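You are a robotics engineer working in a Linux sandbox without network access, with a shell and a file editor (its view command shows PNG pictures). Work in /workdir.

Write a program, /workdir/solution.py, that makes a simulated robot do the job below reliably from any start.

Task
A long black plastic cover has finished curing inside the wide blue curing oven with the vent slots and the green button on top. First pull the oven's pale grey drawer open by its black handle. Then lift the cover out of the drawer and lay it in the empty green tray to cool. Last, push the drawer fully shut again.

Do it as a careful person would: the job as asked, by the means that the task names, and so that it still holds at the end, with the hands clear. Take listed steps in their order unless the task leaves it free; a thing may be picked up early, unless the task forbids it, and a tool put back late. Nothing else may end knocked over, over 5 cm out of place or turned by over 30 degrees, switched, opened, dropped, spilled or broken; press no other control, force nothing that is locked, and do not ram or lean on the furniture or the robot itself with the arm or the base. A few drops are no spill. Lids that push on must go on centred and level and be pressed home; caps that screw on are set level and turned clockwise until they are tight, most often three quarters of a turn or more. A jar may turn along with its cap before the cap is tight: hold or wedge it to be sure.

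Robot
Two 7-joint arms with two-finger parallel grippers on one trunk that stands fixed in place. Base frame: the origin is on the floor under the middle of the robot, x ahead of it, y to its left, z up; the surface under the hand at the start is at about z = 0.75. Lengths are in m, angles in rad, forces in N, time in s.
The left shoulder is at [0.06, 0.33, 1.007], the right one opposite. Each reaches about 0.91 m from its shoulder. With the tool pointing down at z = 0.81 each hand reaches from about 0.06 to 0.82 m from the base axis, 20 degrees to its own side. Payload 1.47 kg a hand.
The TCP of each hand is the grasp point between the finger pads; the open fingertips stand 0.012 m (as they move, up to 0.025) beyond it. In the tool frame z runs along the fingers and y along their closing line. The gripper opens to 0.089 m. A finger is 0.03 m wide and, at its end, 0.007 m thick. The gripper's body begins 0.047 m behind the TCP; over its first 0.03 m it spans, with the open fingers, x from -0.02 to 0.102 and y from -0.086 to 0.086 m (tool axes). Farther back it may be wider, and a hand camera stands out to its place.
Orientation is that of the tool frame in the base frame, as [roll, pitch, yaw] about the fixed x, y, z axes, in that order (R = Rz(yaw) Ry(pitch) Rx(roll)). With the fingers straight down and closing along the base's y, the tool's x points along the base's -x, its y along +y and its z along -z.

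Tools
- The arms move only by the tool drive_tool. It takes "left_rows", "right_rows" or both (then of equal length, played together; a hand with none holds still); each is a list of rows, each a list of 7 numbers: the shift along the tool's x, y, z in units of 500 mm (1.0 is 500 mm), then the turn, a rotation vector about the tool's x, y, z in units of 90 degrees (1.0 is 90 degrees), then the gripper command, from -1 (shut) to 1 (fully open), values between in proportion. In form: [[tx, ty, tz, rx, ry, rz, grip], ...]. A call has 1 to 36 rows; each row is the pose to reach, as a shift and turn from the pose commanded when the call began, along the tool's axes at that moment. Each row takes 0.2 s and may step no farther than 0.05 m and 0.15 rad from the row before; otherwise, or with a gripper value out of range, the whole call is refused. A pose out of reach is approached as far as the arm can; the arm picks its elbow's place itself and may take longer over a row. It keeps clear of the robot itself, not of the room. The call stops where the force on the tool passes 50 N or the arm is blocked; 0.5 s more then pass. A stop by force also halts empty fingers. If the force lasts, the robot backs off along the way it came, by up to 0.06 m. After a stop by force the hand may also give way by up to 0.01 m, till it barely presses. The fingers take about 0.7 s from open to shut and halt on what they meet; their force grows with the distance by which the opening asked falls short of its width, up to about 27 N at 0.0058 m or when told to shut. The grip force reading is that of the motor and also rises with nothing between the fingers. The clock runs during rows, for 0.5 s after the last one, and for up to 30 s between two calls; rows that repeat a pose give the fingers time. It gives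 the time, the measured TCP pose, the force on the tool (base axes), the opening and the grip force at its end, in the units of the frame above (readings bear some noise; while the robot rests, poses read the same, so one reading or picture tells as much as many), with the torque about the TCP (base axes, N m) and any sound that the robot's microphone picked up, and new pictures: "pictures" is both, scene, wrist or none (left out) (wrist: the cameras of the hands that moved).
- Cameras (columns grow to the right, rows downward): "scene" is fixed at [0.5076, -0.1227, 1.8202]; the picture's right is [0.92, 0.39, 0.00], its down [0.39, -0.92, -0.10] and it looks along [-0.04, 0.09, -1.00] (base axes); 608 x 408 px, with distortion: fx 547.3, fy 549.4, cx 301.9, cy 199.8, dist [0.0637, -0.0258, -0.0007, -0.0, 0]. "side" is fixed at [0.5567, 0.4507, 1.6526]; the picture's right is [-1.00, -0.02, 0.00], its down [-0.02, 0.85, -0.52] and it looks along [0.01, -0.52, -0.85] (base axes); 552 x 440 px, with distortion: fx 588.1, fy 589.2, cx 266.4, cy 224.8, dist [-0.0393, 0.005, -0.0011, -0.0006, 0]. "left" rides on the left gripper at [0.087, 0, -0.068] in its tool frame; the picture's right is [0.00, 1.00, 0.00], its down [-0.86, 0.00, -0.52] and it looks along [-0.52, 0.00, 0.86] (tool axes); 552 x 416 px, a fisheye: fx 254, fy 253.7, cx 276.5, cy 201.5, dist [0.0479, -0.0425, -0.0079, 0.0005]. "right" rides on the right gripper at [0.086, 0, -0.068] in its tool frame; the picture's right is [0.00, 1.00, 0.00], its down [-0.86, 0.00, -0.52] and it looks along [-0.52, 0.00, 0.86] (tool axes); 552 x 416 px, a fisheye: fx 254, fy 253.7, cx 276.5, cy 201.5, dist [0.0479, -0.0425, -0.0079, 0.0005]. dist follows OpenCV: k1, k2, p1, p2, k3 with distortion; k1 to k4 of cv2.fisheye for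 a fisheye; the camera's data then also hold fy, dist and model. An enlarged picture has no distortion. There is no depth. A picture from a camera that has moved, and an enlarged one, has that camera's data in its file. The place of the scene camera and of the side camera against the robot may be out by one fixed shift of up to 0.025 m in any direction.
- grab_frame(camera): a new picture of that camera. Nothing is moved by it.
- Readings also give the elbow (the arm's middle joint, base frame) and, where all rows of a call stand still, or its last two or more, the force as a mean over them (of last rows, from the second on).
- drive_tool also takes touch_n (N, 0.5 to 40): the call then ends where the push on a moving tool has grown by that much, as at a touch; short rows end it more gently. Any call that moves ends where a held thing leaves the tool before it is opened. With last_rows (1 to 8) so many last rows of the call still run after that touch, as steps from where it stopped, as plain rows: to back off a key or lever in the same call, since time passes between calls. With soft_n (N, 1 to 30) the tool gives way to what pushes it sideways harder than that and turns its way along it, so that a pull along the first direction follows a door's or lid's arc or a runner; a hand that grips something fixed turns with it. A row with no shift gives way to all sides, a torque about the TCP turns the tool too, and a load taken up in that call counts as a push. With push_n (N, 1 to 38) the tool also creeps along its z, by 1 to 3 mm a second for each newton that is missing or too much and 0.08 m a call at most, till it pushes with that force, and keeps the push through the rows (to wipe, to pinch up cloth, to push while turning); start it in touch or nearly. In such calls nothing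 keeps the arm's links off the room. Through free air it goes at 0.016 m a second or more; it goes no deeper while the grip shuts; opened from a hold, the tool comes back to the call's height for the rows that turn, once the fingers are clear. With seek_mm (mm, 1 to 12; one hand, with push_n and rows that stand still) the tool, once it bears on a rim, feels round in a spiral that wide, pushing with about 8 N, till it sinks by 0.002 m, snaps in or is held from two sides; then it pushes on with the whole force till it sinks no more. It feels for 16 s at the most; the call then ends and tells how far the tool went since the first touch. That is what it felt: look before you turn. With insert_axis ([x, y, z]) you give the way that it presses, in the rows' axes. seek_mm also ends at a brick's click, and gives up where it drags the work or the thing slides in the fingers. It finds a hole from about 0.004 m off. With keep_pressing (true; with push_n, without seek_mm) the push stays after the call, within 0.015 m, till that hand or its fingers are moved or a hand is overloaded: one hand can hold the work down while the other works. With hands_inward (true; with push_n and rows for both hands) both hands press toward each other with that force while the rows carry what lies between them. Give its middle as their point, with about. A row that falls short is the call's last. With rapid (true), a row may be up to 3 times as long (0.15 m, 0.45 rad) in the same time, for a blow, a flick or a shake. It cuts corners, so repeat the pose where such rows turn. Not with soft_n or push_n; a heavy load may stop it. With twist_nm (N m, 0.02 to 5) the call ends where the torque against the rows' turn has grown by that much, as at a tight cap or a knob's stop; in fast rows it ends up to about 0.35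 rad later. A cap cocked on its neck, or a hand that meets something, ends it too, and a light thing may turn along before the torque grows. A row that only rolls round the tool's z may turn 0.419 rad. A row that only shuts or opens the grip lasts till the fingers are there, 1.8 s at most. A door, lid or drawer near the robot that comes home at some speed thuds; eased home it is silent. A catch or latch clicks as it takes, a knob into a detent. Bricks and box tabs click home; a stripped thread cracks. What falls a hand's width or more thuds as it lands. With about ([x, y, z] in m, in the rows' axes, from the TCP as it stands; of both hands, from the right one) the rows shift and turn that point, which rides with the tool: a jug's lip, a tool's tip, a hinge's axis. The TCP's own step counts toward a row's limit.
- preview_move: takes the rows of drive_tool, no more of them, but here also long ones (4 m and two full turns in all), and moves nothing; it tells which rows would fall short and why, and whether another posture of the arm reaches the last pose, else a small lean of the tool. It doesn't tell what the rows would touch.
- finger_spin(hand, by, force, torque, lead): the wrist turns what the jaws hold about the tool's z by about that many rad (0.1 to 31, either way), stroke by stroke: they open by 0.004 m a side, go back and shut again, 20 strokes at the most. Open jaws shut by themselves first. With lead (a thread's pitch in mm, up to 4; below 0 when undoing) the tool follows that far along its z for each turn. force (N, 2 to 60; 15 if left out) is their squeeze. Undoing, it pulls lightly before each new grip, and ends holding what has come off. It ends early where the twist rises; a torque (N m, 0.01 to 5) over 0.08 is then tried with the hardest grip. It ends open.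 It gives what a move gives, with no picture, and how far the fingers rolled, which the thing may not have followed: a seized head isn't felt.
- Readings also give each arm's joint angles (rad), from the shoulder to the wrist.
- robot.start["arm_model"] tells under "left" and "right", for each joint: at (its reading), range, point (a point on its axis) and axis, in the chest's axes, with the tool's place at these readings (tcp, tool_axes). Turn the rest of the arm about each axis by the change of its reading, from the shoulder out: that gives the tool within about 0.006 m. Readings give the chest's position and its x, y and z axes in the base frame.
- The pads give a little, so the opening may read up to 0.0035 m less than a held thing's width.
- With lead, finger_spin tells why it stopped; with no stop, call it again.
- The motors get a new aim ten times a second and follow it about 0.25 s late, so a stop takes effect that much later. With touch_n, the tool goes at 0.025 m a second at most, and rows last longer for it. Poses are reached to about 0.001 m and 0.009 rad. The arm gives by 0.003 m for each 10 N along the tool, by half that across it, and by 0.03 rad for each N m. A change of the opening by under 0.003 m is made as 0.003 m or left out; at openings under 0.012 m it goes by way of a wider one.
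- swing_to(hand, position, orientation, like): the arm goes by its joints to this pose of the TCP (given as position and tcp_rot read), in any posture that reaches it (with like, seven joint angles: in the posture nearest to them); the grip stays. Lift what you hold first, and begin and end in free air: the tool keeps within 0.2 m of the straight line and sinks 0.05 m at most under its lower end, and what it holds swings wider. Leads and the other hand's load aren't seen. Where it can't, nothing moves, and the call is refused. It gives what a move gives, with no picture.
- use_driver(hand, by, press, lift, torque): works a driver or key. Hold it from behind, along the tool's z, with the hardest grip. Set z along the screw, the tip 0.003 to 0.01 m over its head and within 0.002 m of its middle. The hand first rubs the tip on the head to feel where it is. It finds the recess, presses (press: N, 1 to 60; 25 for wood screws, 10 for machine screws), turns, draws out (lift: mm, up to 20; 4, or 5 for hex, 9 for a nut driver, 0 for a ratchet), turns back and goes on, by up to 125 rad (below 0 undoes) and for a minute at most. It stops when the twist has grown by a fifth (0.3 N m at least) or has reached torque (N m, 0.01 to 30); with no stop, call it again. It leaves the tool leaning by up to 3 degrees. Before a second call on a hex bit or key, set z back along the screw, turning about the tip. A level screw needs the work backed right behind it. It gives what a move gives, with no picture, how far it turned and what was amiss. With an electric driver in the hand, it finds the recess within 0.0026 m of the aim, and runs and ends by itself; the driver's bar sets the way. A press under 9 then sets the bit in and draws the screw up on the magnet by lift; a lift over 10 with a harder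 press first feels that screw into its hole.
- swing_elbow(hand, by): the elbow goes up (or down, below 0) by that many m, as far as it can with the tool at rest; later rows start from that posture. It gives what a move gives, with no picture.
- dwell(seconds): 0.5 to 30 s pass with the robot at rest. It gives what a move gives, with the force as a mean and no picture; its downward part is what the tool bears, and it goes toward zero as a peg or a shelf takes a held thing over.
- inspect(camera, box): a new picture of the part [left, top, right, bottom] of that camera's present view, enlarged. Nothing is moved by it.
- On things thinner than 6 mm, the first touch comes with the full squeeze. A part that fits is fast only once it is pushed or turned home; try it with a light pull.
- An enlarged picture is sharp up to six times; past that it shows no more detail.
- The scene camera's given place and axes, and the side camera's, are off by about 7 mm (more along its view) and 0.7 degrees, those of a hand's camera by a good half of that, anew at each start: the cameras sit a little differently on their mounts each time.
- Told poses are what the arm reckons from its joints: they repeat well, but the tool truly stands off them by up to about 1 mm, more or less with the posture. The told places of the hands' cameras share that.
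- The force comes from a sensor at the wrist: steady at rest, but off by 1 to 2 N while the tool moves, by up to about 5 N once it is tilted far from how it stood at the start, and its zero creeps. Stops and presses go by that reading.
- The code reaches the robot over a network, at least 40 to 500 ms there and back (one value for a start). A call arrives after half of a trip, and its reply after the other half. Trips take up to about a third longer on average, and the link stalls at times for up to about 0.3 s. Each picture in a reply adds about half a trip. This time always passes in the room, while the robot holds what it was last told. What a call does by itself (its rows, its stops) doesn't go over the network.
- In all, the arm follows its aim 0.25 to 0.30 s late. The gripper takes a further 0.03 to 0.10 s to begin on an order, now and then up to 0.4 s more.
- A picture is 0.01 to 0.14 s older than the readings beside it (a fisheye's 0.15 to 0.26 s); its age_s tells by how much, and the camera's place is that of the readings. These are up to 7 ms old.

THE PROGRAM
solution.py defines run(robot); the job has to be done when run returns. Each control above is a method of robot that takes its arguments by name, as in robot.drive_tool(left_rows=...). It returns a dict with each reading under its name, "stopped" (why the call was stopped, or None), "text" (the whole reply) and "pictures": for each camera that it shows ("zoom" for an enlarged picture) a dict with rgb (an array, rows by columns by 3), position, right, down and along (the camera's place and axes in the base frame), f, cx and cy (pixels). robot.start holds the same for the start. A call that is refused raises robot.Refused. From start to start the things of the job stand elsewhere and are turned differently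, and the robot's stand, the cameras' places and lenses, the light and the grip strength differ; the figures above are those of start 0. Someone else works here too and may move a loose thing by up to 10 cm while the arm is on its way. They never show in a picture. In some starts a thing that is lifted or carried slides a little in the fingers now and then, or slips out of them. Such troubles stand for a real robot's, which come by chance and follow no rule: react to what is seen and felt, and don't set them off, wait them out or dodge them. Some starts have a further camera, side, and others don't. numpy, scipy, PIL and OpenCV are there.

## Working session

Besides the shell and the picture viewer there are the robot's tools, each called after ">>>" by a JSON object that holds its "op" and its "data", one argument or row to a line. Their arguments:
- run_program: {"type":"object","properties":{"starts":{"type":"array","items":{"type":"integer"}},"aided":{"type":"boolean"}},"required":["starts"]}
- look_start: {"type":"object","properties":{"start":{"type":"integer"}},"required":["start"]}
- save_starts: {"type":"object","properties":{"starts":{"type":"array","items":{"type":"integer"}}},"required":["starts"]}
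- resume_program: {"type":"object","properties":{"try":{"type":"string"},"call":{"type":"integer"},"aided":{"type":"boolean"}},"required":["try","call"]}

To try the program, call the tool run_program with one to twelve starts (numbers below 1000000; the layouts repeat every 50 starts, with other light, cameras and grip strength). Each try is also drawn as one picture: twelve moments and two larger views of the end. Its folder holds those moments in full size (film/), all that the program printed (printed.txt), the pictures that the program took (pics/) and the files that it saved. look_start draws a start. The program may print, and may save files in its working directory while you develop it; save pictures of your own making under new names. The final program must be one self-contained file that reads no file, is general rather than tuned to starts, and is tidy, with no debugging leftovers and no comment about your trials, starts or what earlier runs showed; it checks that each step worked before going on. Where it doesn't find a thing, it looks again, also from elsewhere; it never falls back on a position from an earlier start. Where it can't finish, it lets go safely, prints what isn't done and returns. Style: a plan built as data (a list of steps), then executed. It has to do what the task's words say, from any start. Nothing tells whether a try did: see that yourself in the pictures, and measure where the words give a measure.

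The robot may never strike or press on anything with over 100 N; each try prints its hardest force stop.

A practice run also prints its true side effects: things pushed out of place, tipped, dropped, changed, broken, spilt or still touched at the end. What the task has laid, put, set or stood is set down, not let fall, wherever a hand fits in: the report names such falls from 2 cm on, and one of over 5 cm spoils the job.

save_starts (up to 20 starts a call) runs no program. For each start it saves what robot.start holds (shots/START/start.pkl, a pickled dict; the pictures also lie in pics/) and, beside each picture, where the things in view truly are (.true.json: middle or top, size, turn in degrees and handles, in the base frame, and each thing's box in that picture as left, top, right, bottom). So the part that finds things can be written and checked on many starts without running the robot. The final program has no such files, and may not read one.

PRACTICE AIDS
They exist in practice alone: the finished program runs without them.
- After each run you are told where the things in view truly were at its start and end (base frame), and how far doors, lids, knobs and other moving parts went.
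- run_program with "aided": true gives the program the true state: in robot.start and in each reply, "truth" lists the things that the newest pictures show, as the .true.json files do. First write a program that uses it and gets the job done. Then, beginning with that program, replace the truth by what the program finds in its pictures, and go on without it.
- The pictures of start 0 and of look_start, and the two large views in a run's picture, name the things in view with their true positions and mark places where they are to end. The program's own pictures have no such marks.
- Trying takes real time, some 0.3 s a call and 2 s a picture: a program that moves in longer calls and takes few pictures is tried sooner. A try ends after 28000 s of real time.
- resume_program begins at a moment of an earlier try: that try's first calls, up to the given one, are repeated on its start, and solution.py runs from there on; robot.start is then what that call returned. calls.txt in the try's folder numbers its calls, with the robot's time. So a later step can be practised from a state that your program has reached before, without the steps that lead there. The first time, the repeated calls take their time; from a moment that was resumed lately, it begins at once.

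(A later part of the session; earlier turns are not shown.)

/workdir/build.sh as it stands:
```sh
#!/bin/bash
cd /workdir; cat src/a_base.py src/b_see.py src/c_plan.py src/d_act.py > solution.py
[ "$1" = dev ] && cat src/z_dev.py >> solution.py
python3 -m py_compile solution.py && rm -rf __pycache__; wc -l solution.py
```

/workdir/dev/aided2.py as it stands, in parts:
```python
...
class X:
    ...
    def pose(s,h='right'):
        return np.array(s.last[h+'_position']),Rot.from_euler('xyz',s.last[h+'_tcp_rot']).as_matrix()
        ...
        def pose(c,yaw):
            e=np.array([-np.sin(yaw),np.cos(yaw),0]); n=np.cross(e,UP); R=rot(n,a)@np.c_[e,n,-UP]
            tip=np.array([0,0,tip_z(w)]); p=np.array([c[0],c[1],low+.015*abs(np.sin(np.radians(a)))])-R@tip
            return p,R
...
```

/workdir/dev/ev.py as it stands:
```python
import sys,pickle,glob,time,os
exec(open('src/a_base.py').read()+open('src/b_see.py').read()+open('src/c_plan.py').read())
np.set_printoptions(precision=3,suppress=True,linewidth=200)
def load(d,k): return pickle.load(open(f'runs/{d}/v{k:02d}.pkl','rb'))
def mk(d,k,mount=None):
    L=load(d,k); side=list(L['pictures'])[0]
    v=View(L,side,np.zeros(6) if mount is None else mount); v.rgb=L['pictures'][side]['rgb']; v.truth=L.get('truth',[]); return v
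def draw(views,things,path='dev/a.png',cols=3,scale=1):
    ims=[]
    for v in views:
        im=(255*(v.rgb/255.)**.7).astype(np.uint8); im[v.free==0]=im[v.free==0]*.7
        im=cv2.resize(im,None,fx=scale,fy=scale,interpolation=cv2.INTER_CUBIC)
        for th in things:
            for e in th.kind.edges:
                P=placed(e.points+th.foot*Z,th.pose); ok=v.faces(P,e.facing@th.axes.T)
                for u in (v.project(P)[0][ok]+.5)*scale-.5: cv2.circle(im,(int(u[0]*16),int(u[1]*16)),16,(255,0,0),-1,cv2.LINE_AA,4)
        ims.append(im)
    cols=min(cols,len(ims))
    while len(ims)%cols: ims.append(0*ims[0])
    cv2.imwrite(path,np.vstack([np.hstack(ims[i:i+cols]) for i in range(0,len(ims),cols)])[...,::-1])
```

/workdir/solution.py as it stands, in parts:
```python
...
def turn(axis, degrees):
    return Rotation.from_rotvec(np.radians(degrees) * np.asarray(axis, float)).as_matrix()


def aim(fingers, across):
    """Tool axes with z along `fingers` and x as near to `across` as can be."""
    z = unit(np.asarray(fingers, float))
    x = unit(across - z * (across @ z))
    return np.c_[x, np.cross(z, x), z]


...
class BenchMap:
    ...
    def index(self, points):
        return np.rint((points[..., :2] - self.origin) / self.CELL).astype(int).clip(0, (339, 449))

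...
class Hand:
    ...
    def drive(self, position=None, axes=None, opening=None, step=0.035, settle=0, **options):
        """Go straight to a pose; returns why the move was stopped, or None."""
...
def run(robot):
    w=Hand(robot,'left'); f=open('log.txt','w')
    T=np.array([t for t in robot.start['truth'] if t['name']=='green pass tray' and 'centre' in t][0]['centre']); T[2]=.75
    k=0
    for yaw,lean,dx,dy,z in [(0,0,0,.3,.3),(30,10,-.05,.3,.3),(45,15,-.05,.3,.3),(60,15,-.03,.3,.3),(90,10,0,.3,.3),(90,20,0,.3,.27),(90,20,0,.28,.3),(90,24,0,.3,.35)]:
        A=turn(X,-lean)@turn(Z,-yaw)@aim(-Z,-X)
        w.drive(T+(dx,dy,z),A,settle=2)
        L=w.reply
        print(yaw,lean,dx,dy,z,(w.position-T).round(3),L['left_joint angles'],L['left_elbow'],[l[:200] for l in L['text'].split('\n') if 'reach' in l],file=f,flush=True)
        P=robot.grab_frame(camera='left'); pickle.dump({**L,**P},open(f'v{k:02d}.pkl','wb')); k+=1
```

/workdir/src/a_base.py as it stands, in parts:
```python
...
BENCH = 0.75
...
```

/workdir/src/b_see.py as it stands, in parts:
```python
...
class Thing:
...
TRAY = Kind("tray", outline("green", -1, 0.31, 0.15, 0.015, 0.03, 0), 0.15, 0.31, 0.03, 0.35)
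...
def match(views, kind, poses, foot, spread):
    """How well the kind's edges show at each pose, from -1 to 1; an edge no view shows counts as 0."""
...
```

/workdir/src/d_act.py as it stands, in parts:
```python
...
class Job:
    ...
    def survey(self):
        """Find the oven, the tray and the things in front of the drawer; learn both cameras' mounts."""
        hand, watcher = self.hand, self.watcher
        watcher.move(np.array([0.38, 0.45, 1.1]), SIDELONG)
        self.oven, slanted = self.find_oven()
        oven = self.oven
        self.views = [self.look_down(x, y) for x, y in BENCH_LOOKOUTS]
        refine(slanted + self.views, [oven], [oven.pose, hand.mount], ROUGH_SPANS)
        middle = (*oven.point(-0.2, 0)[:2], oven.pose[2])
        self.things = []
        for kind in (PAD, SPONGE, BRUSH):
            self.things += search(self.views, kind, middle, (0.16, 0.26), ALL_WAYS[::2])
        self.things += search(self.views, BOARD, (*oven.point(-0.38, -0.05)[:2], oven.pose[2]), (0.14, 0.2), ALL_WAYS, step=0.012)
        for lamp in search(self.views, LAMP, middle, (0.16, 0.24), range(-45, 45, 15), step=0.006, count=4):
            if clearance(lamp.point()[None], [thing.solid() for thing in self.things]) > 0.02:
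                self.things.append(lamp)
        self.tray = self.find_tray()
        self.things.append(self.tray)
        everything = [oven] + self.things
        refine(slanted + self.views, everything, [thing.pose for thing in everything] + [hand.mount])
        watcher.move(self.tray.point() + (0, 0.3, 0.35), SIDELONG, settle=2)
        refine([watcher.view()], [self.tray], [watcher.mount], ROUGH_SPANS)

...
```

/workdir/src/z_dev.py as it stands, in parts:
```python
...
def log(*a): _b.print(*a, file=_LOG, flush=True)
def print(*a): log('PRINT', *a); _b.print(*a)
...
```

```bash
cd /workdir && cat runs/012_start15/log.txt runs/012_start26/log.txt | cut -c1-300; cat > dev/t1.py <<'EOF'
exec(open('dev/ev.py').read())
V=[mk('012_start15',k) for k in (1,2,3,4,5,6)]
T=[t for t in V[0].truth if t['name']=='green pass tray' and 'centre' in t][0]
tray=Thing(TRAY,np.r_[T['centre'][:2],np.radians(T['yaw'])])
for v in V: print(match([v],TRAY,tray.pose[None],BENCH,0.004))
draw(V,[tray],cols=3,scale=.8)
EOF
python3 dev/t1.py
```

```text
0 0 0 0.3 0.3 [-0.   0.3  0.3] [0.304, -0.778, -0.168, 2.435, -0.117, 1.477, -2.946] [-0.098, 0.389, 1.252] []
30 10 -0.05 0.3 0.3 [-0.05  0.3   0.3 ] [0.89, -1.211, -0.527, 2.512, -0.354, 1.667, -3.06] [-0.0819, 0.547, 1.152] []
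45 15 -0.05 0.3 0.3 [-0.05  0.3   0.3 ] [1.208, -1.475, -0.625, 2.494, -0.508, 1.798, -3.058] [-0.0132, 0.6099, 1.0781] []
60 15 -0.03 0.3 0.3 [-0.03  0.3   0.3 ] [1.573, -1.669, -0.625, 2.414, -0.686, 1.995, -3.06] [0.091, 0.6259, 1.021] []
90 10 0 0.3 0.3 [-0.   0.3  0.3] [2.367, -1.96, -0.309, 2.243, -0.874, 2.574, -3.06] [0.278, 0.522, 0.942] []
90 20 0 0.3 0.27 [-0.     0.3    0.292] [2.382, -2.018, -0.283, 2.267, -0.888, 2.578, -3.061] [0.2781, 0.5159, 0.9261] ['left hand out of reach, approached as far as the arm can: row 1 (row 1: joint 2, 7 at its end (1 is at the shoulder); short by 0.007 m and 0.035 rad)']
90 20 0 0.28 0.3 [0.    0.295 0.295] [2.388, -2.019, -0.276, 2.265, -0.89, 2.559, -3.06] [0.278, 0.5149, 0.9249] ['left hand out of reach, approached as far as the arm can: row 1 (row 1: joint 2, 7 at its end (1 is at the shoulder); short by 0.006 m and 0.035 rad)']
90 24 0 0.3 0.35 [-0.    0.3   0.35] [2.403, -1.943, -0.168, 2.138, -0.841, 2.482, -3.06] [0.2821, 0.52, 0.949] []
0 0 0 0.3 0.3 [-0.   0.3  0.3] [0.75, -0.412, -0.768, 2.079, -0.288, 1.375, -3.06] [0.0241, 0.4128, 1.2911] []
30 10 -0.05 0.3 0.3 [-0.049  0.3    0.3  ] [1.36, -1.237, -0.92, 2.124, -0.764, 1.798, -3.06] [0.0448, 0.599, 1.1329] []
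45 15 -0.05 0.3 0.3 [-0.05   0.301  0.3  ] [1.693, -1.667, -0.749, 2.063, -0.967, 2.138, -3.063] [0.1319, 0.6189, 1.0169] []
60 15 -0.03 0.3 0.3 [-0.03  0.3   0.3 ] [2.285, -1.957, -0.297, 1.95, -1.246, 2.653, -3.061] [0.2621, 0.5389, 0.9431] []
90 10 0 0.3 0.3 [-0.029  0.3    0.3  ] [2.361, -1.972, -0.227, 1.939, -1.278, 2.716, -3.063] [0.2739, 0.5249, 0.94] ["left hand out of reach, approached as far as the arm can: row 1 (row 1: the arm would meet the robot's body; short by 0.005 m and 0.087 rad)"]
90 20 0 0.3 0.27 [-0.029  0.3    0.3  ] [2.361, -1.972, -0.229, 1.939, -1.278, 2.716, -3.063] [0.2739, 0.5249, 0.94] ["left hand out of reach, approached as far as the arm can: row 1 (row 1: the arm would meet the robot's body; short by 0.008 m and 0.105 rad)"]
90 20 0 0.28 0.3 [-0.029  0.3    0.3  ] [2.361, -1.972, -0.229, 1.939, -1.278, 2.716, -3.063] [0.2739, 0.5249, 0.94] ["left hand out of reach, approached as far as the arm can: row 1 (row 1: the arm would meet the robot's body; short by 0.007 m and 0.105 rad)"]
90 24 0 0.3 0.35 [-0.029  0.3    0.3  ] [2.361, -1.972, -0.229, 1.939, -1.278, 2.716, -3.063] [0.2739, 0.5249, 0.94] ["left hand out of reach, approached as far as the arm can: row 1 (row 1: the arm would meet the robot's body; short by 0.011 m and 0.105 rad)"]
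[0.588]
[0.543]
[0.542]
[0.554]
[0.576]
[0.536]
```

View /workdir/dev/a.png

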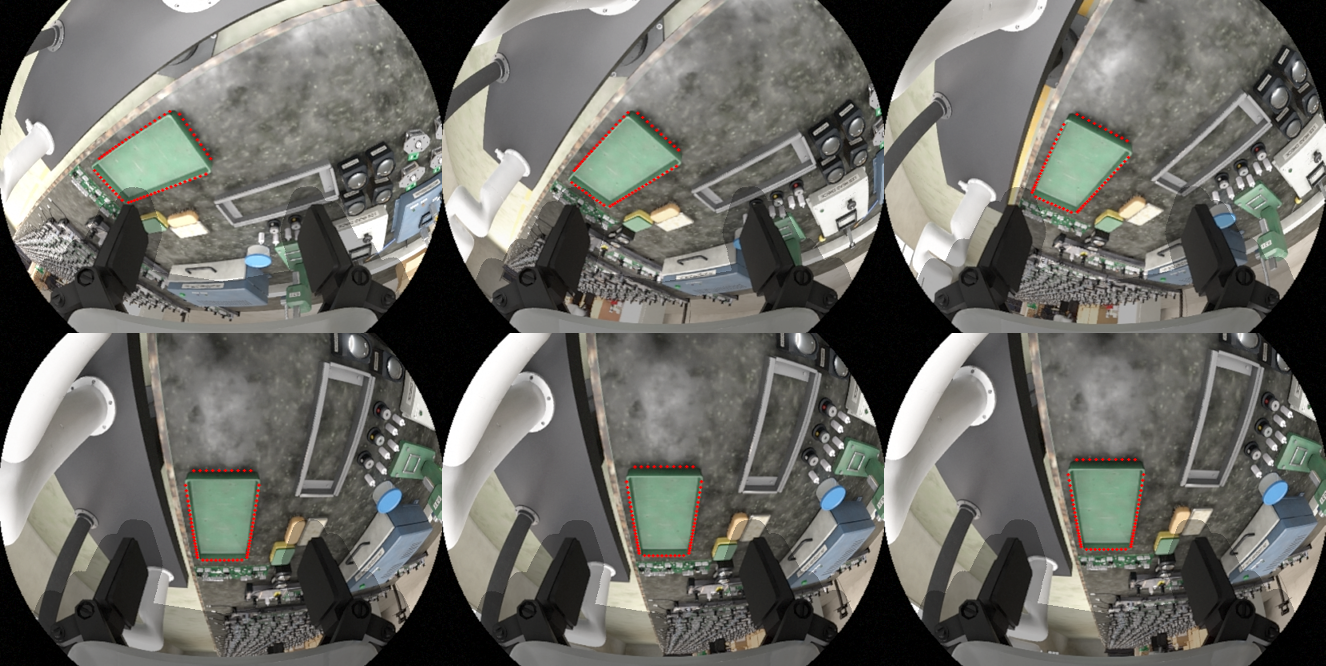

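```bash
cd /workdir && python3 - <<'EOF'
s=open('solution.py').read()
a=s.index("    for yaw,lean,dx,dy,z in"); b=s.index("        w.drive(T+")
s=s[:a]+'''    for yaw,lean,dx,dy,z,back in [(0,35,0,.3,.33,15),(0,40,0,.3,.33,25),(-30,50,0,.3,.35,15),(-45,60,0,.3,.35,15),(-90,70,0,.3,.35,0),(-90,65,0,.3,.4,0)]:
        A=turn(X,-lean)@turn(Y,back)@turn(Z,-yaw)@aim(-Z,-X)
'''+s[b:]
open('solution.py','w').write(s)
EOF
```

```text
(no output)
```

>>> {"op": "run_program", "data": {
  "starts": [15,21],
  "aided": true
}}

```text
start 15: the program ran to its end; ended at 14 s after 12 calls; force stops 0; side effects: none; picture: runs/013_start15/film.png
truly, at the start (base frame, m): curing box drawer middle [0.838, -0.12, 0.784], slid to 0.0 (shut 0.0, open 0.17); black yoke cover middle [0.898, -0.116, 0.78], turned -87.0 degrees; green pass tray top [0.32, 0.015, 0.754], turned 0.0 degrees; board brush middle [0.51, -0.005, 0.767], turned -90.0 degrees; lamp head middle [0.54, -0.31, 0.778], turned -100.0 degrees; lamp head middle [0.53, -0.235, 0.778], turned -82.0 degrees; white-dot hub bearing middle [0.64, 0.215, 0.775], slid to 0.0 (shut 0.0, open 0.007); alcohol pad middle [0.576, -0.035, 0.757], turned -90.0 degrees; white-dot spindle hub middle [0.64, 0.215, 0.761], turned -90.0 degrees; white spacer middle [0.678, 0.162, 0.768], turned -90.0 degrees; green pass tray middle [0.32, 0.015, 0.765], turned 0.0 degrees; yellow-dot hub bearing middle [0.645, 0.275, 0.775], slid to 0.0 (shut 0.0, open 0.007); driver board middle [0.352, -0.275, 0.762], turned -88.0 degrees; sponge middle [0.505, -0.13, 0.765]; white spacer middle [0.699, 0.199, 0.768], turned -90.0 degrees; yellow-dot spindle hub middle [0.645, 0.275, 0.761], turned -90.0 degrees
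truly, at the end (base frame, m): curing box drawer middle [0.838, -0.12, 0.784], slid to 0.0 (shut 0.0, open 0.17); black yoke cover middle [0.898, -0.116, 0.78], turned -87.0 degrees; green pass tray top [0.32, 0.015, 0.754], turned 0.0 degrees; lamp head middle [0.54, -0.31, 0.778], turned -100.0 degrees; lamp head middle [0.53, -0.235, 0.778], turned -82.0 degrees; driver board middle [0.352, -0.275, 0.762], turned -88.0 degrees; sponge middle [0.505, -0.13, 0.765]; curing box start button middle [0.84, -0.24, 0.88], slid to -0.0 (shut 0.0, open 0.004); alcohol pad middle [0.576, -0.035, 0.757], turned -90.0 degrees; board brush middle [0.51, -0.005, 0.767], turned -90.0 degrees; lamp head middle [0.525, 0.445, 0.778], turned -84.0 degrees; green pass tray middle [0.32, 0.015, 0.765], turned 0.0 degrees
truly, parts that move: curing box drawer slides from 0 (shut) to 170 (open) mm: 0 at the start, 0 to 0 on the way, 0 at the end; white-dot hub bearing slides from 0 (shut) to 7 (open) mm: 0 at the start, 0 to 0 on the way, 0 at the end; yellow-dot hub bearing slides from 0 (shut) to 7 (open) mm: 0 at the start, 0 to 0 on the way, 0 at the end; curing box start button slides from 0 (shut) to 4 (open) mm: -0 at the start, -0 to -0 on the way, -0 at the end; red-dot hub bearing slides from 0 (shut) to 7 (open) mm: 0 at the start, 0 to 0 on the way, 0 at the end

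start 21: the program ran to its end; ended at 14 s after 12 calls; force stops 0; side effects: none; picture: runs/013_start21/film.png
truly, at the start (base frame, m): curing box drawer middle [0.838, -0.02, 0.784], slid to 0.0 (shut 0.0, open 0.17); black yoke cover middle [0.927, -0.062, 0.78], turned -98.0 degrees; green pass tray top [0.405, 0.15, 0.754], turned 0.0 degrees; driver board middle [0.437, -0.14, 0.762], turned -88.0 degrees; lamp head middle [0.625, -0.175, 0.778], turned -100.0 degrees; lamp head middle [0.615, -0.1, 0.778], turned -82.0 degrees; green pass tray middle [0.405, 0.15, 0.765], turned 0.0 degrees; sponge middle [0.59, 0.005, 0.765]; board brush middle [0.595, 0.13, 0.767], turned -90.0 degrees; white-dot hub bearing middle [0.64, 0.315, 0.775], slid to 0.0 (shut 0.0, open 0.007); white-dot spindle hub middle [0.64, 0.315, 0.761], turned -90.0 degrees; white spacer middle [0.678, 0.262, 0.768], turned -90.0 degrees; alcohol pad middle [0.661, 0.1, 0.757], turned -90.0 degrees; curing box start button middle [0.84, -0.14, 0.88], slid to -0.0 (shut 0.0, open 0.004); yellow-dot hub bearing middle [0.645, 0.375, 0.775], slid to 0.0 (shut 0.0, open 0.007); yellow-dot spindle hub middle [0.645, 0.375, 0.761], turned -90.0 degrees
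truly, at the end (base frame, m): curing box drawer middle [0.838, -0.02, 0.784], slid to 0.0 (shut 0.0, open 0.17); green pass tray top [0.405, 0.15, 0.754], turned 0.0 degrees; driver board middle [0.437, -0.14, 0.762], turned -88.0 degrees; lamp head middle [0.625, -0.175, 0.778], turned -100.0 degrees; lamp head middle [0.615, -0.1, 0.778], turned -82.0 degrees; sponge middle [0.59, 0.005, 0.765]; board brush middle [0.595, 0.13, 0.767], turned -90.0 degrees; curing box start button middle [0.84, -0.14, 0.88], slid to -0.0 (shut 0.0, open 0.004); green pass tray middle [0.405, 0.15, 0.765], turned 0.0 degrees; alcohol pad middle [0.661, 0.1, 0.757], turned -90.0 degrees; lamp head middle [0.525, 0.545, 0.778], turned -84.0 degrees; lamp head middle [0.52, 0.615, 0.778], turned -84.0 degrees; lamp head middle [0.615, 0.535, 0.778], turned -87.0 degrees; red-dot hub bearing middle [0.64, 0.435, 0.775], slid to 0.0 (shut 0.0, open 0.007)
truly, parts that move: curing box drawer slides from 0 (shut) to 170 (open) mm: 0 at the start, 0 to 0 on the way, 0 at the end; white-dot hub bearing slides from 0 (shut) to 7 (open) mm: 0 at the start, 0 to 0 on the way, 0 at the end; curing box start button slides from 0 (shut) to 4 (open) mm: -0 at the start, -0 to -0 on the way, -0 at the end; yellow-dot hub bearing slides from 0 (shut) to 7 (open) mm: 0 at the start, 0 to 0 on the way, 0 at the end; red-dot hub bearing slides from 0 (shut) to 7 (open) mm: 0 at the start, 0 to 0 on the way, 0 at the end
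```

```bash
cd /workdir && cat runs/013_start15/log.txt runs/013_start21/log.txt | cut -c1-300; cat > dev/t1.py <<'EOF'
exec(open('dev/ev.py').read())
V=[mk('013_start21',k) for k in range(6)]
T=[t for t in V[0].truth if t['name']=='green pass tray' and 'centre' in t][0]
tray=Thing(TRAY,np.r_[T['centre'][:2],np.radians(T['yaw'])])
for v in V: print(match([v],TRAY,tray.pose[None],BENCH,0.004))
draw(V,[tray],cols=3,scale=.8)
EOF
python3 dev/t1.py
```

```text
0 35 0 0.3 0.33 [-0.    0.3   0.33] [0.777, -0.757, -0.827, 2.22, 0.099, 1.689, -3.058] [-0.0379, 0.4811, 1.244] []
0 40 0 0.3 0.33 [0.   0.3  0.33] [1.019, -0.733, -1.042, 2.117, 0.117, 1.812, -3.063] [0.006, 0.504, 1.2432] []
-30 50 0 0.3 0.35 [-0.    0.3   0.35] [0.895, -0.89, -0.991, 2.21, 0.183, 1.691, -2.543] [-0.0373, 0.5209, 1.2139] []
-45 60 0 0.3 0.35 [-0.     0.3    0.351] [0.857, -0.864, -1.066, 2.239, 0.304, 1.691, -2.409] [-0.0401, 0.516, 1.2171] []
-90 70 0 0.3 0.35 [0.001 0.3   0.35 ] [0.478, -0.819, -0.963, 2.436, 0.546, 1.585, -1.845] [-0.0919, 0.4572, 1.2289] []
-90 65 0 0.3 0.4 [-0.001  0.299  0.401] [0.456, -0.833, -0.829, 2.314, 0.541, 1.637, -1.7] [-0.096, 0.4501, 1.2309] []
0 35 0 0.3 0.33 [0.    0.301 0.33 ] [1.335, -0.88, -1.328, 1.705, -0.216, 1.899, -3.063] [0.059, 0.5539, 1.203] []
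0 40 0 0.3 0.33 [0.   0.3  0.33] [1.557, -1.018, -1.395, 1.536, -0.237, 2.1, -2.969] [0.1078, 0.575, 1.1689] []
-30 50 0 0.3 0.35 [-0.    0.3   0.35] [1.391, -1.059, -1.339, 1.634, -0.122, 1.946, -2.487] [0.0659, 0.5849, 1.1611] []
-45 60 0 0.3 0.35 [0.   0.3  0.35] [1.379, -1.059, -1.426, 1.639, 0.014, 1.932, -2.302] [0.063, 0.5871, 1.157] []
-90 70 0 0.3 0.35 [-0.    0.3   0.35] [1.086, -0.869, -1.496, 1.885, 0.316, 1.705, -1.775] [0.003, 0.5499, 1.199] []
-90 65 0 0.3 0.4 [-0.   0.3  0.4] [1.08, -0.812, -1.405, 1.77, 0.323, 1.775, -1.689] [0.008, 0.537, 1.215] []
[0.561]
[0.588]
[0.585]
[0.629]
[0.67]
[0.644]
```

View /workdir/dev/a.png

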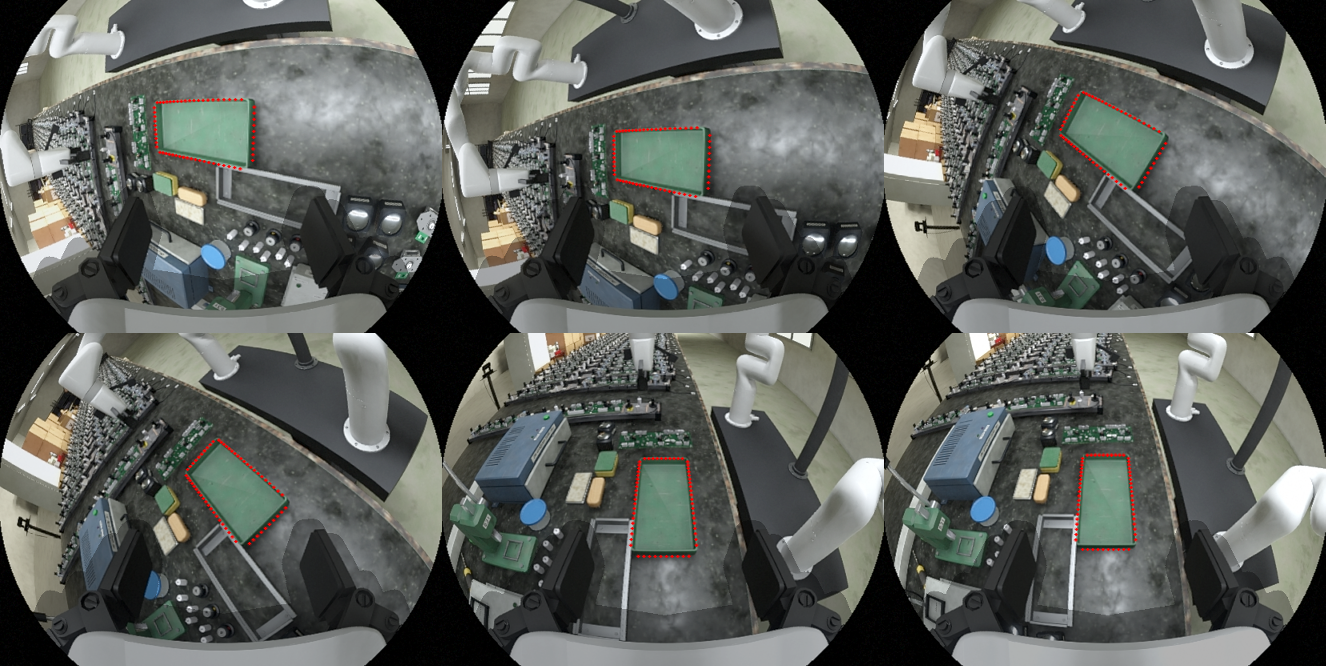

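```bash
cd /workdir && sed -i 's/^SIDELONG = .*/SIDELONG = turn(X, -68) @ aim(-Z, -Y)/; s/self.tray.point() + (0, 0.3, 0.35)/self.tray.point() + (0, 0.3, 0.33)/' src/d_act.py && ./build.sh dev
cat > dev/lg.sh <<'EOF'
#!/bin/bash
# compact log: searches, fits, prints, stops
for d in "$@"; do echo "== $d"; grep -E '^(SEARCH|FIT|GRIP|ROUTE|PRINT)|stopped|\[.[a-z]' runs/$d/log.txt | sed -E "s/np.float64//g; s/'//g; s/\[-?[0-9.]+, -?[0-9.]+, -?[0-9.]+\], \[/[/g; s/stopped in row ([0-9]+) \(right hand\): the force on the tool changed by as much as/TOUCH/; s/, /,/g" | cut -c1-${W:-220}; done
EOF
chmod +x dev/lg.sh
```

```text
1087 solution.py
```

>>> {"op": "run_program", "data": {
  "starts": [0,21,15],
  "aided": true
}}

```text
start 0: the program ran to its end; ended at 110 s after 57 calls; force stops 0; side effects: none; picture: runs/014_start0/film.png
truly, at the start (base frame, m): curing box drawer middle [0.888, -0.12, 0.784], slid to 0.0 (shut 0.0, open 0.17); black yoke cover middle [0.932, -0.152, 0.78], turned 68.0 degrees; green pass tray top [0.37, 0.0, 0.754], turned 0.0 degrees; lamp head middle [0.59, -0.325, 0.778], turned -100.0 degrees; lamp head middle [0.58, -0.25, 0.778], turned -82.0 degrees; driver board middle [0.402, -0.29, 0.762], turned -88.0 degrees; sponge middle [0.555, -0.145, 0.765]; green pass tray middle [0.37, 0.0, 0.765], turned 0.0 degrees; board brush middle [0.56, -0.02, 0.767], turned -90.0 degrees; alcohol pad middle [0.626, -0.05, 0.757], turned -90.0 degrees; curing box start button middle [0.89, -0.24, 0.88], slid to -0.0 (shut 0.0, open 0.004); white-dot hub bearing middle [0.69, 0.215, 0.775], slid to 0.0 (shut 0.0, open 0.007); white-dot spindle hub middle [0.69, 0.215, 0.761], turned -90.0 degrees
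truly, at the end (base frame, m): curing box drawer middle [0.888, -0.12, 0.784], slid to -0.0 (shut 0.0, open 0.17); black yoke cover middle [0.374, -0.002, 0.765], turned 90.0 degrees; green pass tray top [0.37, 0.0, 0.754], turned 0.0 degrees; driver board middle [0.402, -0.29, 0.762], turned -88.0 degrees; lamp head middle [0.58, -0.25, 0.778], turned -82.0 degrees; lamp head middle [0.59, -0.325, 0.778], turned -100.0 degrees; sponge middle [0.555, -0.145, 0.765]; lamp head middle [0.575, 0.445, 0.778], turned -84.0 degrees; board brush middle [0.56, -0.02, 0.767], turned -90.0 degrees; alcohol pad middle [0.626, -0.05, 0.757], turned -90.0 degrees; green pass tray middle [0.37, 0.0, 0.765], turned 0.0 degrees; red-dot hub bearing middle [0.69, 0.335, 0.775], slid to 0.0 (shut 0.0, open 0.007); lamp head middle [0.665, 0.435, 0.778], turned -87.0 degrees; yellow-dot hub bearing middle [0.695, 0.275, 0.775], slid to 0.0 (shut 0.0, open 0.007)
truly, parts that move: curing box drawer slides from 0 (shut) to 170 (open) mm: 0 at the start, 0 to 170 on the way, -0 at the end; curing box start button slides from 0 (shut) to 4 (open) mm: -0 at the start, -0 to -0 on the way, -0 at the end; white-dot hub bearing slides from 0 (shut) to 7 (open) mm: 0 at the start, 0 to 0 on the way, 0 at the end; motor pinion turns from 0 (shut) to 360 (open) degrees: -0 at the start, -0 to -0 on the way, -0 at the end; press ram slides from 0 (shut) to 50 (open) mm: 0 at the start, 0 to 0 on the way, 0 at the end; press lever turns from 0 (shut) to 110 (open) degrees: -0 at the start, -0 to -0 on the way, -0 at the end; red-dot hub bearing slides from 0 (shut) to 7 (open) mm: 0 at the start, 0 to 0 on the way, 0 at the end; yellow-dot hub bearing slides from 0 (shut) to 7 (open) mm: 0 at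 the start, 0 to 0 on the way, 0 at the end

start 21: the program ran to its end; ended at 295 s after 160 calls; force stops 0; side effects: none; picture: runs/014_start21/film.png
truly, at the start (base frame, m): curing box drawer middle [0.838, -0.02, 0.784], slid to 0.0 (shut 0.0, open 0.17); black yoke cover middle [0.927, -0.062, 0.78], turned -98.0 degrees; green pass tray top [0.405, 0.15, 0.754], turned 0.0 degrees; driver board middle [0.437, -0.14, 0.762], turned -88.0 degrees; lamp head middle [0.625, -0.175, 0.778], turned -100.0 degrees; lamp head middle [0.615, -0.1, 0.778], turned -82.0 degrees; green pass tray middle [0.405, 0.15, 0.765], turned 0.0 degrees; sponge middle [0.59, 0.005, 0.765]; board brush middle [0.595, 0.13, 0.767], turned -90.0 degrees; white-dot hub bearing middle [0.64, 0.315, 0.775], slid to 0.0 (shut 0.0, open 0.007); white-dot spindle hub middle [0.64, 0.315, 0.761], turned -90.0 degrees; white spacer middle [0.678, 0.262, 0.768], turned -90.0 degrees; alcohol pad middle [0.661, 0.1, 0.757], turned -90.0 degrees; curing box start button middle [0.84, -0.14, 0.88], slid to -0.0 (shut 0.0, open 0.004); yellow-dot hub bearing middle [0.645, 0.375, 0.775], slid to 0.0 (shut 0.0, open 0.007); yellow-dot spindle hub middle [0.645, 0.375, 0.761], turned -90.0 degrees
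truly, at the end (base frame, m): curing box drawer middle [0.838, -0.02, 0.784], slid to -0.0 (shut 0.0, open 0.17); black yoke cover middle [0.401, 0.15, 0.765], turned -90.0 degrees; green pass tray top [0.405, 0.15, 0.754], turned 0.0 degrees; driver board middle [0.437, -0.14, 0.762], turned -88.0 degrees; lamp head middle [0.626, -0.175, 0.778], turned -100.0 degrees; lamp head middle [0.525, 0.545, 0.778], turned -84.0 degrees; lamp head middle [0.618, -0.111, 0.778], turned -83.0 degrees; lamp head middle [0.52, 0.615, 0.778], turned -84.0 degrees; lamp head middle [0.615, 0.535, 0.778], turned -87.0 degrees; red-dot hub bearing middle [0.64, 0.435, 0.775], slid to 0.0 (shut 0.0, open 0.007); yellow-dot hub bearing middle [0.645, 0.375, 0.775], slid to 0.0 (shut 0.0, open 0.007); red-dot spindle hub middle [0.64, 0.435, 0.761], turned -90.0 degrees; lamp head middle [0.61, 0.61, 0.778], turned -101.0 degrees; yellow-dot spindle hub middle [0.645, 0.375, 0.761], turned -90.0 degrees; white-dot hub bearing middle [0.64, 0.315, 0.775], slid to 0.0 (shut 0.0, open 0.007); motor lead middle [0.335, -0.588, 0.764]
truly, parts that move: curing box drawer slides from 0 (shut) to 170 (open) mm: 0 at the start, 0 to 165.7 on the way, -0 at the end; white-dot hub bearing slides from 0 (shut) to 7 (open) mm: 0 at the start, 0 to 0 on the way, 0 at the end; curing box start button slides from 0 (shut) to 4 (open) mm: -0 at the start, -0 to -0 on the way, -0 at the end; yellow-dot hub bearing slides from 0 (shut) to 7 (open) mm: 0 at the start, 0 to 0 on the way, 0 at the end; red-dot hub bearing slides from 0 (shut) to 7 (open) mm: 0 at the start, 0 to 0 on the way, 0 at the end; press ram slides from 0 (shut) to 50 (open) mm: 0 at the start, 0 to 0 on the way, 0 at the end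; press lever turns from 0 (shut) to 110 (open) degrees: -0 at the start, -0 to -0 on the way, -0 at the end

start 15: the program ran to its end; ended at 117 s after 57 calls; force stops 0; side effects: none; picture: runs/014_start15/film.png
truly, at the start (base frame, m): curing box drawer middle [0.838, -0.12, 0.784], slid to 0.0 (shut 0.0, open 0.17); black yoke cover middle [0.898, -0.116, 0.78], turned -87.0 degrees; green pass tray top [0.32, 0.015, 0.754], turned 0.0 degrees; board brush middle [0.51, -0.005, 0.767], turned -90.0 degrees; lamp head middle [0.54, -0.31, 0.778], turned -100.0 degrees; lamp head middle [0.53, -0.235, 0.778], turned -82.0 degrees; white-dot hub bearing middle [0.64, 0.215, 0.775], slid to 0.0 (shut 0.0, open 0.007); alcohol pad middle [0.576, -0.035, 0.757], turned -90.0 degrees; white-dot spindle hub middle [0.64, 0.215, 0.761], turned -90.0 degrees; white spacer middle [0.678, 0.162, 0.768], turned -90.0 degrees; green pass tray middle [0.32, 0.015, 0.765], turned 0.0 degrees; yellow-dot hub bearing middle [0.645, 0.275, 0.775], slid to 0.0 (shut 0.0, open 0.007); driver board middle [0.352, -0.275, 0.762], turned -88.0 degrees; sponge middle [0.505, -0.13, 0.765]; white spacer middle [0.699, 0.199, 0.768], turned -90.0 degrees; yellow-dot spindle hub middle [0.645, 0.275, 0.761], turned -90.0 degrees
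truly, at the end (base frame, m): curing box drawer middle [0.838, -0.12, 0.784], slid to -0.0 (shut 0.0, open 0.17); black yoke cover middle [0.316, 0.013, 0.765], turned -89.0 degrees; green pass tray top [0.32, 0.015, 0.754], turned 0.0 degrees; lamp head middle [0.54, -0.31, 0.778], turned -100.0 degrees; lamp head middle [0.53, -0.235, 0.778], turned -82.0 degrees; driver board middle [0.352, -0.275, 0.762], turned -88.0 degrees; sponge middle [0.505, -0.13, 0.765]; lamp head middle [0.525, 0.445, 0.778], turned -84.0 degrees; board brush middle [0.51, -0.005, 0.767], turned -90.0 degrees; alcohol pad middle [0.576, -0.035, 0.757], turned -90.0 degrees; lamp head middle [0.52, 0.515, 0.778], turned -84.0 degrees; curing box start button middle [0.84, -0.24, 0.88], slid to -0.0 (shut 0.0, open 0.004); green pass tray middle [0.32, 0.015, 0.765], turned 0.0 degrees; lamp head middle [0.615, 0.435, 0.778], turned -87.0 degrees; red-dot hub bearing middle [0.64, 0.335, 0.775], slid to 0.0 (shut 0.0, open 0.007); yellow-dot hub bearing middle [0.645, 0.275, 0.775], slid to 0.0 (shut 0.0, open 0.007)
truly, parts that move: curing box drawer slides from 0 (shut) to 170 (open) mm: 0 at the start, 0 to 170 on the way, -0 at the end; white-dot hub bearing slides from 0 (shut) to 7 (open) mm: 0 at the start, 0 to 0 on the way, 0 at the end; yellow-dot hub bearing slides from 0 (shut) to 7 (open) mm: 0 at the start, 0 to 0 on the way, 0 at the end; motor pinion turns from 0 (shut) to 360 (open) degrees: -0 at the start, -0 to -0 on the way, -0 at the end; curing box start button slides from 0 (shut) to 4 (open) mm: -0 at the start, -0 to -0 on the way, -0 at the end; motor pinion turns from 0 (shut) to 360 (open) degrees: -0 at the start, -0 to -0 on the way, -0 at the end; motor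 pinion turns from 0 (shut) to 360 (open) degrees: -0 at the start, -0 to -0 on the way, -0 at the end; press ram slides from 0 (shut) to 50 (open) mm: 0 at the start, 0 to 0 on the way, 0 at the end
```

```bash
cd /workdir && W=300 dev/lg.sh 014_start21 014_start15
```

```text
== 014_start21
SEARCH survey/find_oven oven 1 [(0.71,9)] 0.4s
FIT [(oven,[2.5,-3.0,0.7])] [[0.1,-0.9,-2.2,-19.2,-6.4,-4.2]]
FIT [(oven,[1.0,0.2,-0.1])] [[0.4,1.1,-2.8,-10.7,-4.1,3.6]]
SEARCH survey pad 4 [(0.97,1)] 0.6s
SEARCH survey sponge 4 [(0.87,1)] 1.5s
SEARCH survey brush 4 [(0.83,2)] 1.2s
SEARCH survey circuit board 4 [(0.49,2)] 0.8s
SEARCH survey lamp head 4 [(0.57,1),(0.5,2),(0.33,206),(0.32,83)] 2.2s
SEARCH survey/find_tray tray 4 [(0.66,2)] 2.1s
FIT [(oven,[1.0,-0.3,-0.1]),(pad,[-1.1,-0.8,-0.2]),(sponge,[3.4,-1.3,0.6]),(brush,[2.5,-1.3,2.7]),(circuit board,[0.1,0.4,-0.2]),(lamp head,[0.2,0.1,-0.8]),(lamp head,[-0.0,0.8,-0.3]),(tray,[-3.7,-2.0,-0.1])] [[-0.8,1.9,-3.1,-9.5,-2.6,4.5]]
FIT [] [[2.4,-8.8,-16.6,-14.1,1.2,0.2]]
ROUTE pad [ 0.6599  0.0992 -0.0039] (array([ 0.314 ,-0.2743]),array([ 0.487 ,-0.0875]),np.float32(0.071))
GRIP Grip(spot=(0.0014999999999999996,-0.03),width=0.06,opening=0.075,depth=0.002,lean=35,cant=0.0) (0.581,0.0052) 0.7s
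SEARCH set_aside/shift/take/sight pad 1 [(0.97,4)] 0.0s
FIT [(pad,[0.5,-0.3,-0.2])] []
ROUTE pad [ 0.6615  0.0997 -0.0035] (array([ 0.314 ,-0.2743]),array([ 0.4878,-0.0873]),np.float32(0.071))
  31 66.5 set_aside/shift/set_down/feel [0.315,-0.3037,0.7769] F [-0.5,-0.5,0.7] w 0.06 TOUCH 
SEARCH set_aside/shift/sight pad 1 [(0.94,3)] 0.0s
FIT [(pad,[0.6,0.2,0.1])] []
ROUTE lamp head [ 0.6252 -0.1749 -0.1877] (array([ 0.614 ,-0.2323]),array([ 0.6196,-0.2036]),np.float32(0.015))
GRIP Grip(spot=(0.0,0),width=0.056,opening=0.074,depth=0.024,lean=5,cant=0.0) (0.503,0.0144) 0.0s
SEARCH set_aside/shift/take/sight lamp head 1 [(0.66,2)] 0.0s
FIT [(lamp head,[0.8,-1.3,-0.4])] []
ROUTE lamp head [ 0.6258 -0.1763 -0.1814] (array([ 0.614 ,-0.2323]),array([ 0.6199,-0.2043]),np.float32(0.015))
  46 89.6 set_aside/shift/set_down/feel [0.6161,-0.2292,0.7971] F [-0.1,-0.1,-0.4] w 0.056 TOUCH  
SEARCH set_aside/shift/sight lamp head 1 [(0.58,2)] 0.0s
FIT [(lamp head,[0.8,0.1,-2.6])] []
ROUTE lamp head [ 0.615  -0.0992  0.1348] (array([ 0.41  ,-0.2323]),array([ 0.5125,-0.1657]),np.float32(0.04))
GRIP Grip(spot=(0.0014999999999999996,0),width=0.056,opening=0.071,depth=0.024,lean=5,cant=0.0) (0.523,0.0113) 0.1s
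SEARCH set_aside/shift/take/sight lamp head 1 [(0.68,2)] 0.0s
FIT [(lamp head,[1.0,-1.5,-0.5])] []
ROUTE lamp head [ 0.616  -0.1015  0.1307] (array([ 0.41  ,-0.2323]),array([ 0.513 ,-0.1669]),np.float32(0.04))
  61 115.2 set_aside/shift/set_down/feel [0.4093,-0.2291,0.7966] F [-0.4,-0.6,0.5] w 0.056 TOUCH 
SEARCH set_aside/shift/sight lamp head 1 [(0.61,14)] 0.0s
FIT [(lamp head,[-1.0,10.7,3.0])] []
SEARCH move_cover/find_cover cover 1 [(0.93,0)] 0.1s
FIT [(cover,[2.9,-2.6,-0.2])] []
GRIP Grip(spot=(-0.034,0),width=0.003,opening=0.022,depth=0.005,lean=5,cant=(5.0)) (0.619,0.0143) 0.2s
SEARCH move_cover/take/sight cover 1 [(0.88,6)] 0.0s
FIT [(cover,[1.1,-2.1,-0.7])] []
SEARCH move_cover/check_tray/sight tray 1 [(0.56,4)] 0.0s
FIT [(tray,[-3.8,-1.3,-0.3])] []
  90 171.7 move_cover/set_down/feel [0.3678,0.1515,0.7869] F [0.1,-0.1,-0.5] w 0.0029 TOUCH 
SEARCH move_cover/find_cover cover 1 [(1.0,1)] 0.5s
FIT [(cover,[-0.0,1.8,-0.4])] []
SEARCH move_cover/sight tray 1 [(0.79,1)] 0.0s
FIT [(tray,[-1.0,-4.5,0.1])] []
SEARCH shut_drawer/look_at_drawer/measure_drawer drawer 1 [(0.55,1)] 0.0s
FIT [(drawer,[2.4,-2.6,-0.2])] []
  102 195.0 shut_drawer/feel [0.7679,-0.0219,0.8368] F [-0.1,-0.2,-0.2] w 0.0 TOUCH [heard: click]
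SEARCH shut_drawer/look_at_drawer/measure_drawer drawer 1 [(0.7,4)] 0.0s
FIT [(drawer,[2.9,-2.7,-0.2])] []
GRIP Grip(spot=(0.0,0),width=0.056,opening=0.074,depth=0.024,lean=5,cant=0.0) (0.289,0.0147) 0.0s
SEARCH put_back/shift/take/sight lamp head 1 [(0.57,11)] 0.0s
FIT [(lamp head,[-0.1,10.8,5.3])] []
ROUTE lamp head [ 0.4089 -0.2202  0.2329] (array([ 0.6175,-0.1013]),array([ 0.5132,-0.1607]),np.float32(0.04))
  116 220.5 put_back/shift/set_down/feel [0.6167,-0.0976,0.7996] F [0.1,0.3,-1.9] w 0.056 TOUCH 
SEARCH put_back/shift/sight lamp head 1 [(0.68,3)] 0.0s
FIT [(lamp head,[1.1,-1.7,0.3])] []
GRIP Grip(spot=(0.0,0),width=0.056,opening=0.074,depth=0.024,lean=5,cant=0.0) (0.483,0.0266) 0.0s
SEARCH put_back/shift/take/sight lamp head 1 [(0.61,4)] 0.0s
FIT [(lamp head,[3.7,0.6,11.4])] []
GRIP Grip(spot=(0.0,0),width=0.056,opening=0.074,depth=0.024,lean=5,cant=0.0) (0.49,0.0354) 0.0s
SEARCH put_back/shift/take/sight lamp head 1 [(0.64,3)] 0.0s
FIT [(lamp head,[0.8,-0.9,-1.6])] []
GRIP Grip(spot=(0.0,0),width=0.056,opening=0.074,depth=0.024,lean=5,cant=0.0) (0.483,0.0281) 0.0s
SEARCH put_back/shift/take/sight lamp head 1 [(0.62,4)] 0.0s
FIT [(lamp head,[2.9,0.7,8.8])] []
GRIP Grip(spot=(0.0,0),width=0.056,opening=0.074,depth=0.024,lean=5,cant=0.0) (0.488,0.0333) 0.0s
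SEARCH put_back/shift/take/sight lamp head 1 [(0.59,4)] 0.0s
FIT [(lamp head,[0.6,-1.2,-0.9])] []
ROUTE lamp head [ 0.6156 -0.2322 -0.2076] (array([ 0.6258,-0.1763]),array([ 0.6207,-0.2042]),np.float32(0.071))
  138 252.3 put_back/shift/set_down/feel [0.6268,-0.1731,0.7969] F [0.0,0.0,-0.2] w 0.056 TOUCH 
SEARCH put_back/shift/sight lamp head 1 [(0.67,2)] 0.0s
FIT [(lamp head,[0.5,-0.7,-1.5])] []
GRIP Grip(spot=(0.0,-0.03),width=0.06,opening=0.07799999999999999,depth=0.002,lean=35,cant=0.0) (0.206,0.0987) 0.0s
SEARCH put_back/shift/take/sight pad 1 [(0.95,3)] 0.0s
FIT [(pad,[0.5,-0.1,-0.1])] []
ROUTE pad [ 0.3145 -0.2741 -0.0017] (array([0.663 ,0.0997]),array([ 0.4888,-0.0872]),np.float32(0.049000002))
  154 283.2 put_back/shift/set_down/feel [0.6633,0.07,0.7782] F [0.3,0.2,-0.9] w 0.06 TOUCH 
SEARCH put_back/shift/sight pad 1 [(0.96,3)] 0.0s
FIT [(pad,[2.7,0.1,-3.5])] []
== 014_start15
SEARCH survey/find_oven oven 1 [(0.84,0)] 0.4s
FIT [(oven,[-0.7,2.7,-0.2])] [[-0.0,-1.4,6.0,0.7,0.4,2.9]]
FIT [(oven,[1.9,0.9,-0.1])] [[1.2,-0.6,8.5,-0.3,-5.9,1.3]]
SEARCH survey pad 4 [(0.94,2)] 1.1s
SEARCH survey sponge 4 [(0.88,2)] 1.8s
SEARCH survey brush 4 [(0.75,2)] 1.5s
SEARCH survey circuit board 4 [(0.65,3)] 0.8s
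SEARCH survey lamp head 4 [(0.59,2),(0.52,2),(0.4,197),(0.35,259)] 2.3s
SEARCH survey/find_tray tray 4 [(0.67,1)] 2.1s
FIT [(oven,[1.8,0.7,-0.2]),(pad,[-0.0,0.3,0.0]),(sponge,[1.0,2.0,1.1]),(brush,[-0.6,-1.9,-0.8]),(circuit board,[1.4,0.9,-0.2]),(lamp head,[0.2,1.3,1.2]),(lamp head,[0.1,1.8,-3.1]),(tray,[-0.6,-1.7,0.0])] [[0.1,-0.1,8.1,1.3,-4.9,1.6]]
FIT [] [[1.4,5.6,1.0,15.3,-0.3,4.1]]
  21 49.1 open_drawer/feel [0.5765,-0.1197,0.8119] F [1.7,-2.7,0.7] w 0.0116 TOUCH 
SEARCH move_cover/find_cover cover 1 [(1.0,2)] 0.1s
FIT [(cover,[2.5,0.4,-0.4])] []
GRIP Grip(spot=(-0.034,0),width=0.003,opening=0.022,depth=0.005,lean=5,cant=(-2.5)) (0.603,0.0122) 0.4s
SEARCH move_cover/take/sight cover 1 [(1.0,2)] 0.0s
FIT [(cover,[1.0,0.3,-0.6])] []
SEARCH move_cover/check_tray/sight tray 1 [(0.57,4)] 0.0s
FIT [(tray,[-3.8,-2.1,1.7])] []
  39 82.9 move_cover/set_down/feel [0.2823,0.0161,0.786] F [0.4,-0.2,0.0] w 0.0028 TOUCH 
SEARCH move_cover/find_cover cover 1 [(1.0,2)] 0.5s
FIT [(cover,[1.2,0.2,0.4])] []
SEARCH move_cover/sight tray 1 [(0.8,2)] 0.0s
FIT [(tray,[-1.0,4.0,-0.2])] []
SEARCH shut_drawer/look_at_drawer/measure_drawer drawer 1 [(0.61,4)] 0.0s
FIT [(drawer,[2.3,-0.3,-0.1])] []
  51 105.9 shut_drawer/feel [0.7618,-0.1175,0.837] F [-0.2,-0.3,1.1] w 0.0  [heard: click]
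  52 107.3 shut_drawer/feel [0.7669,-0.1191,0.8372] F [-4.1,-1.1,3.2] w 0.0 TOUCH  
SEARCH shut_drawer/look_at_drawer/measure_drawer drawer 1 [(0.72,3)] 0.0s
FIT [(drawer,[2.2,-0.2,-0.2])] []
```

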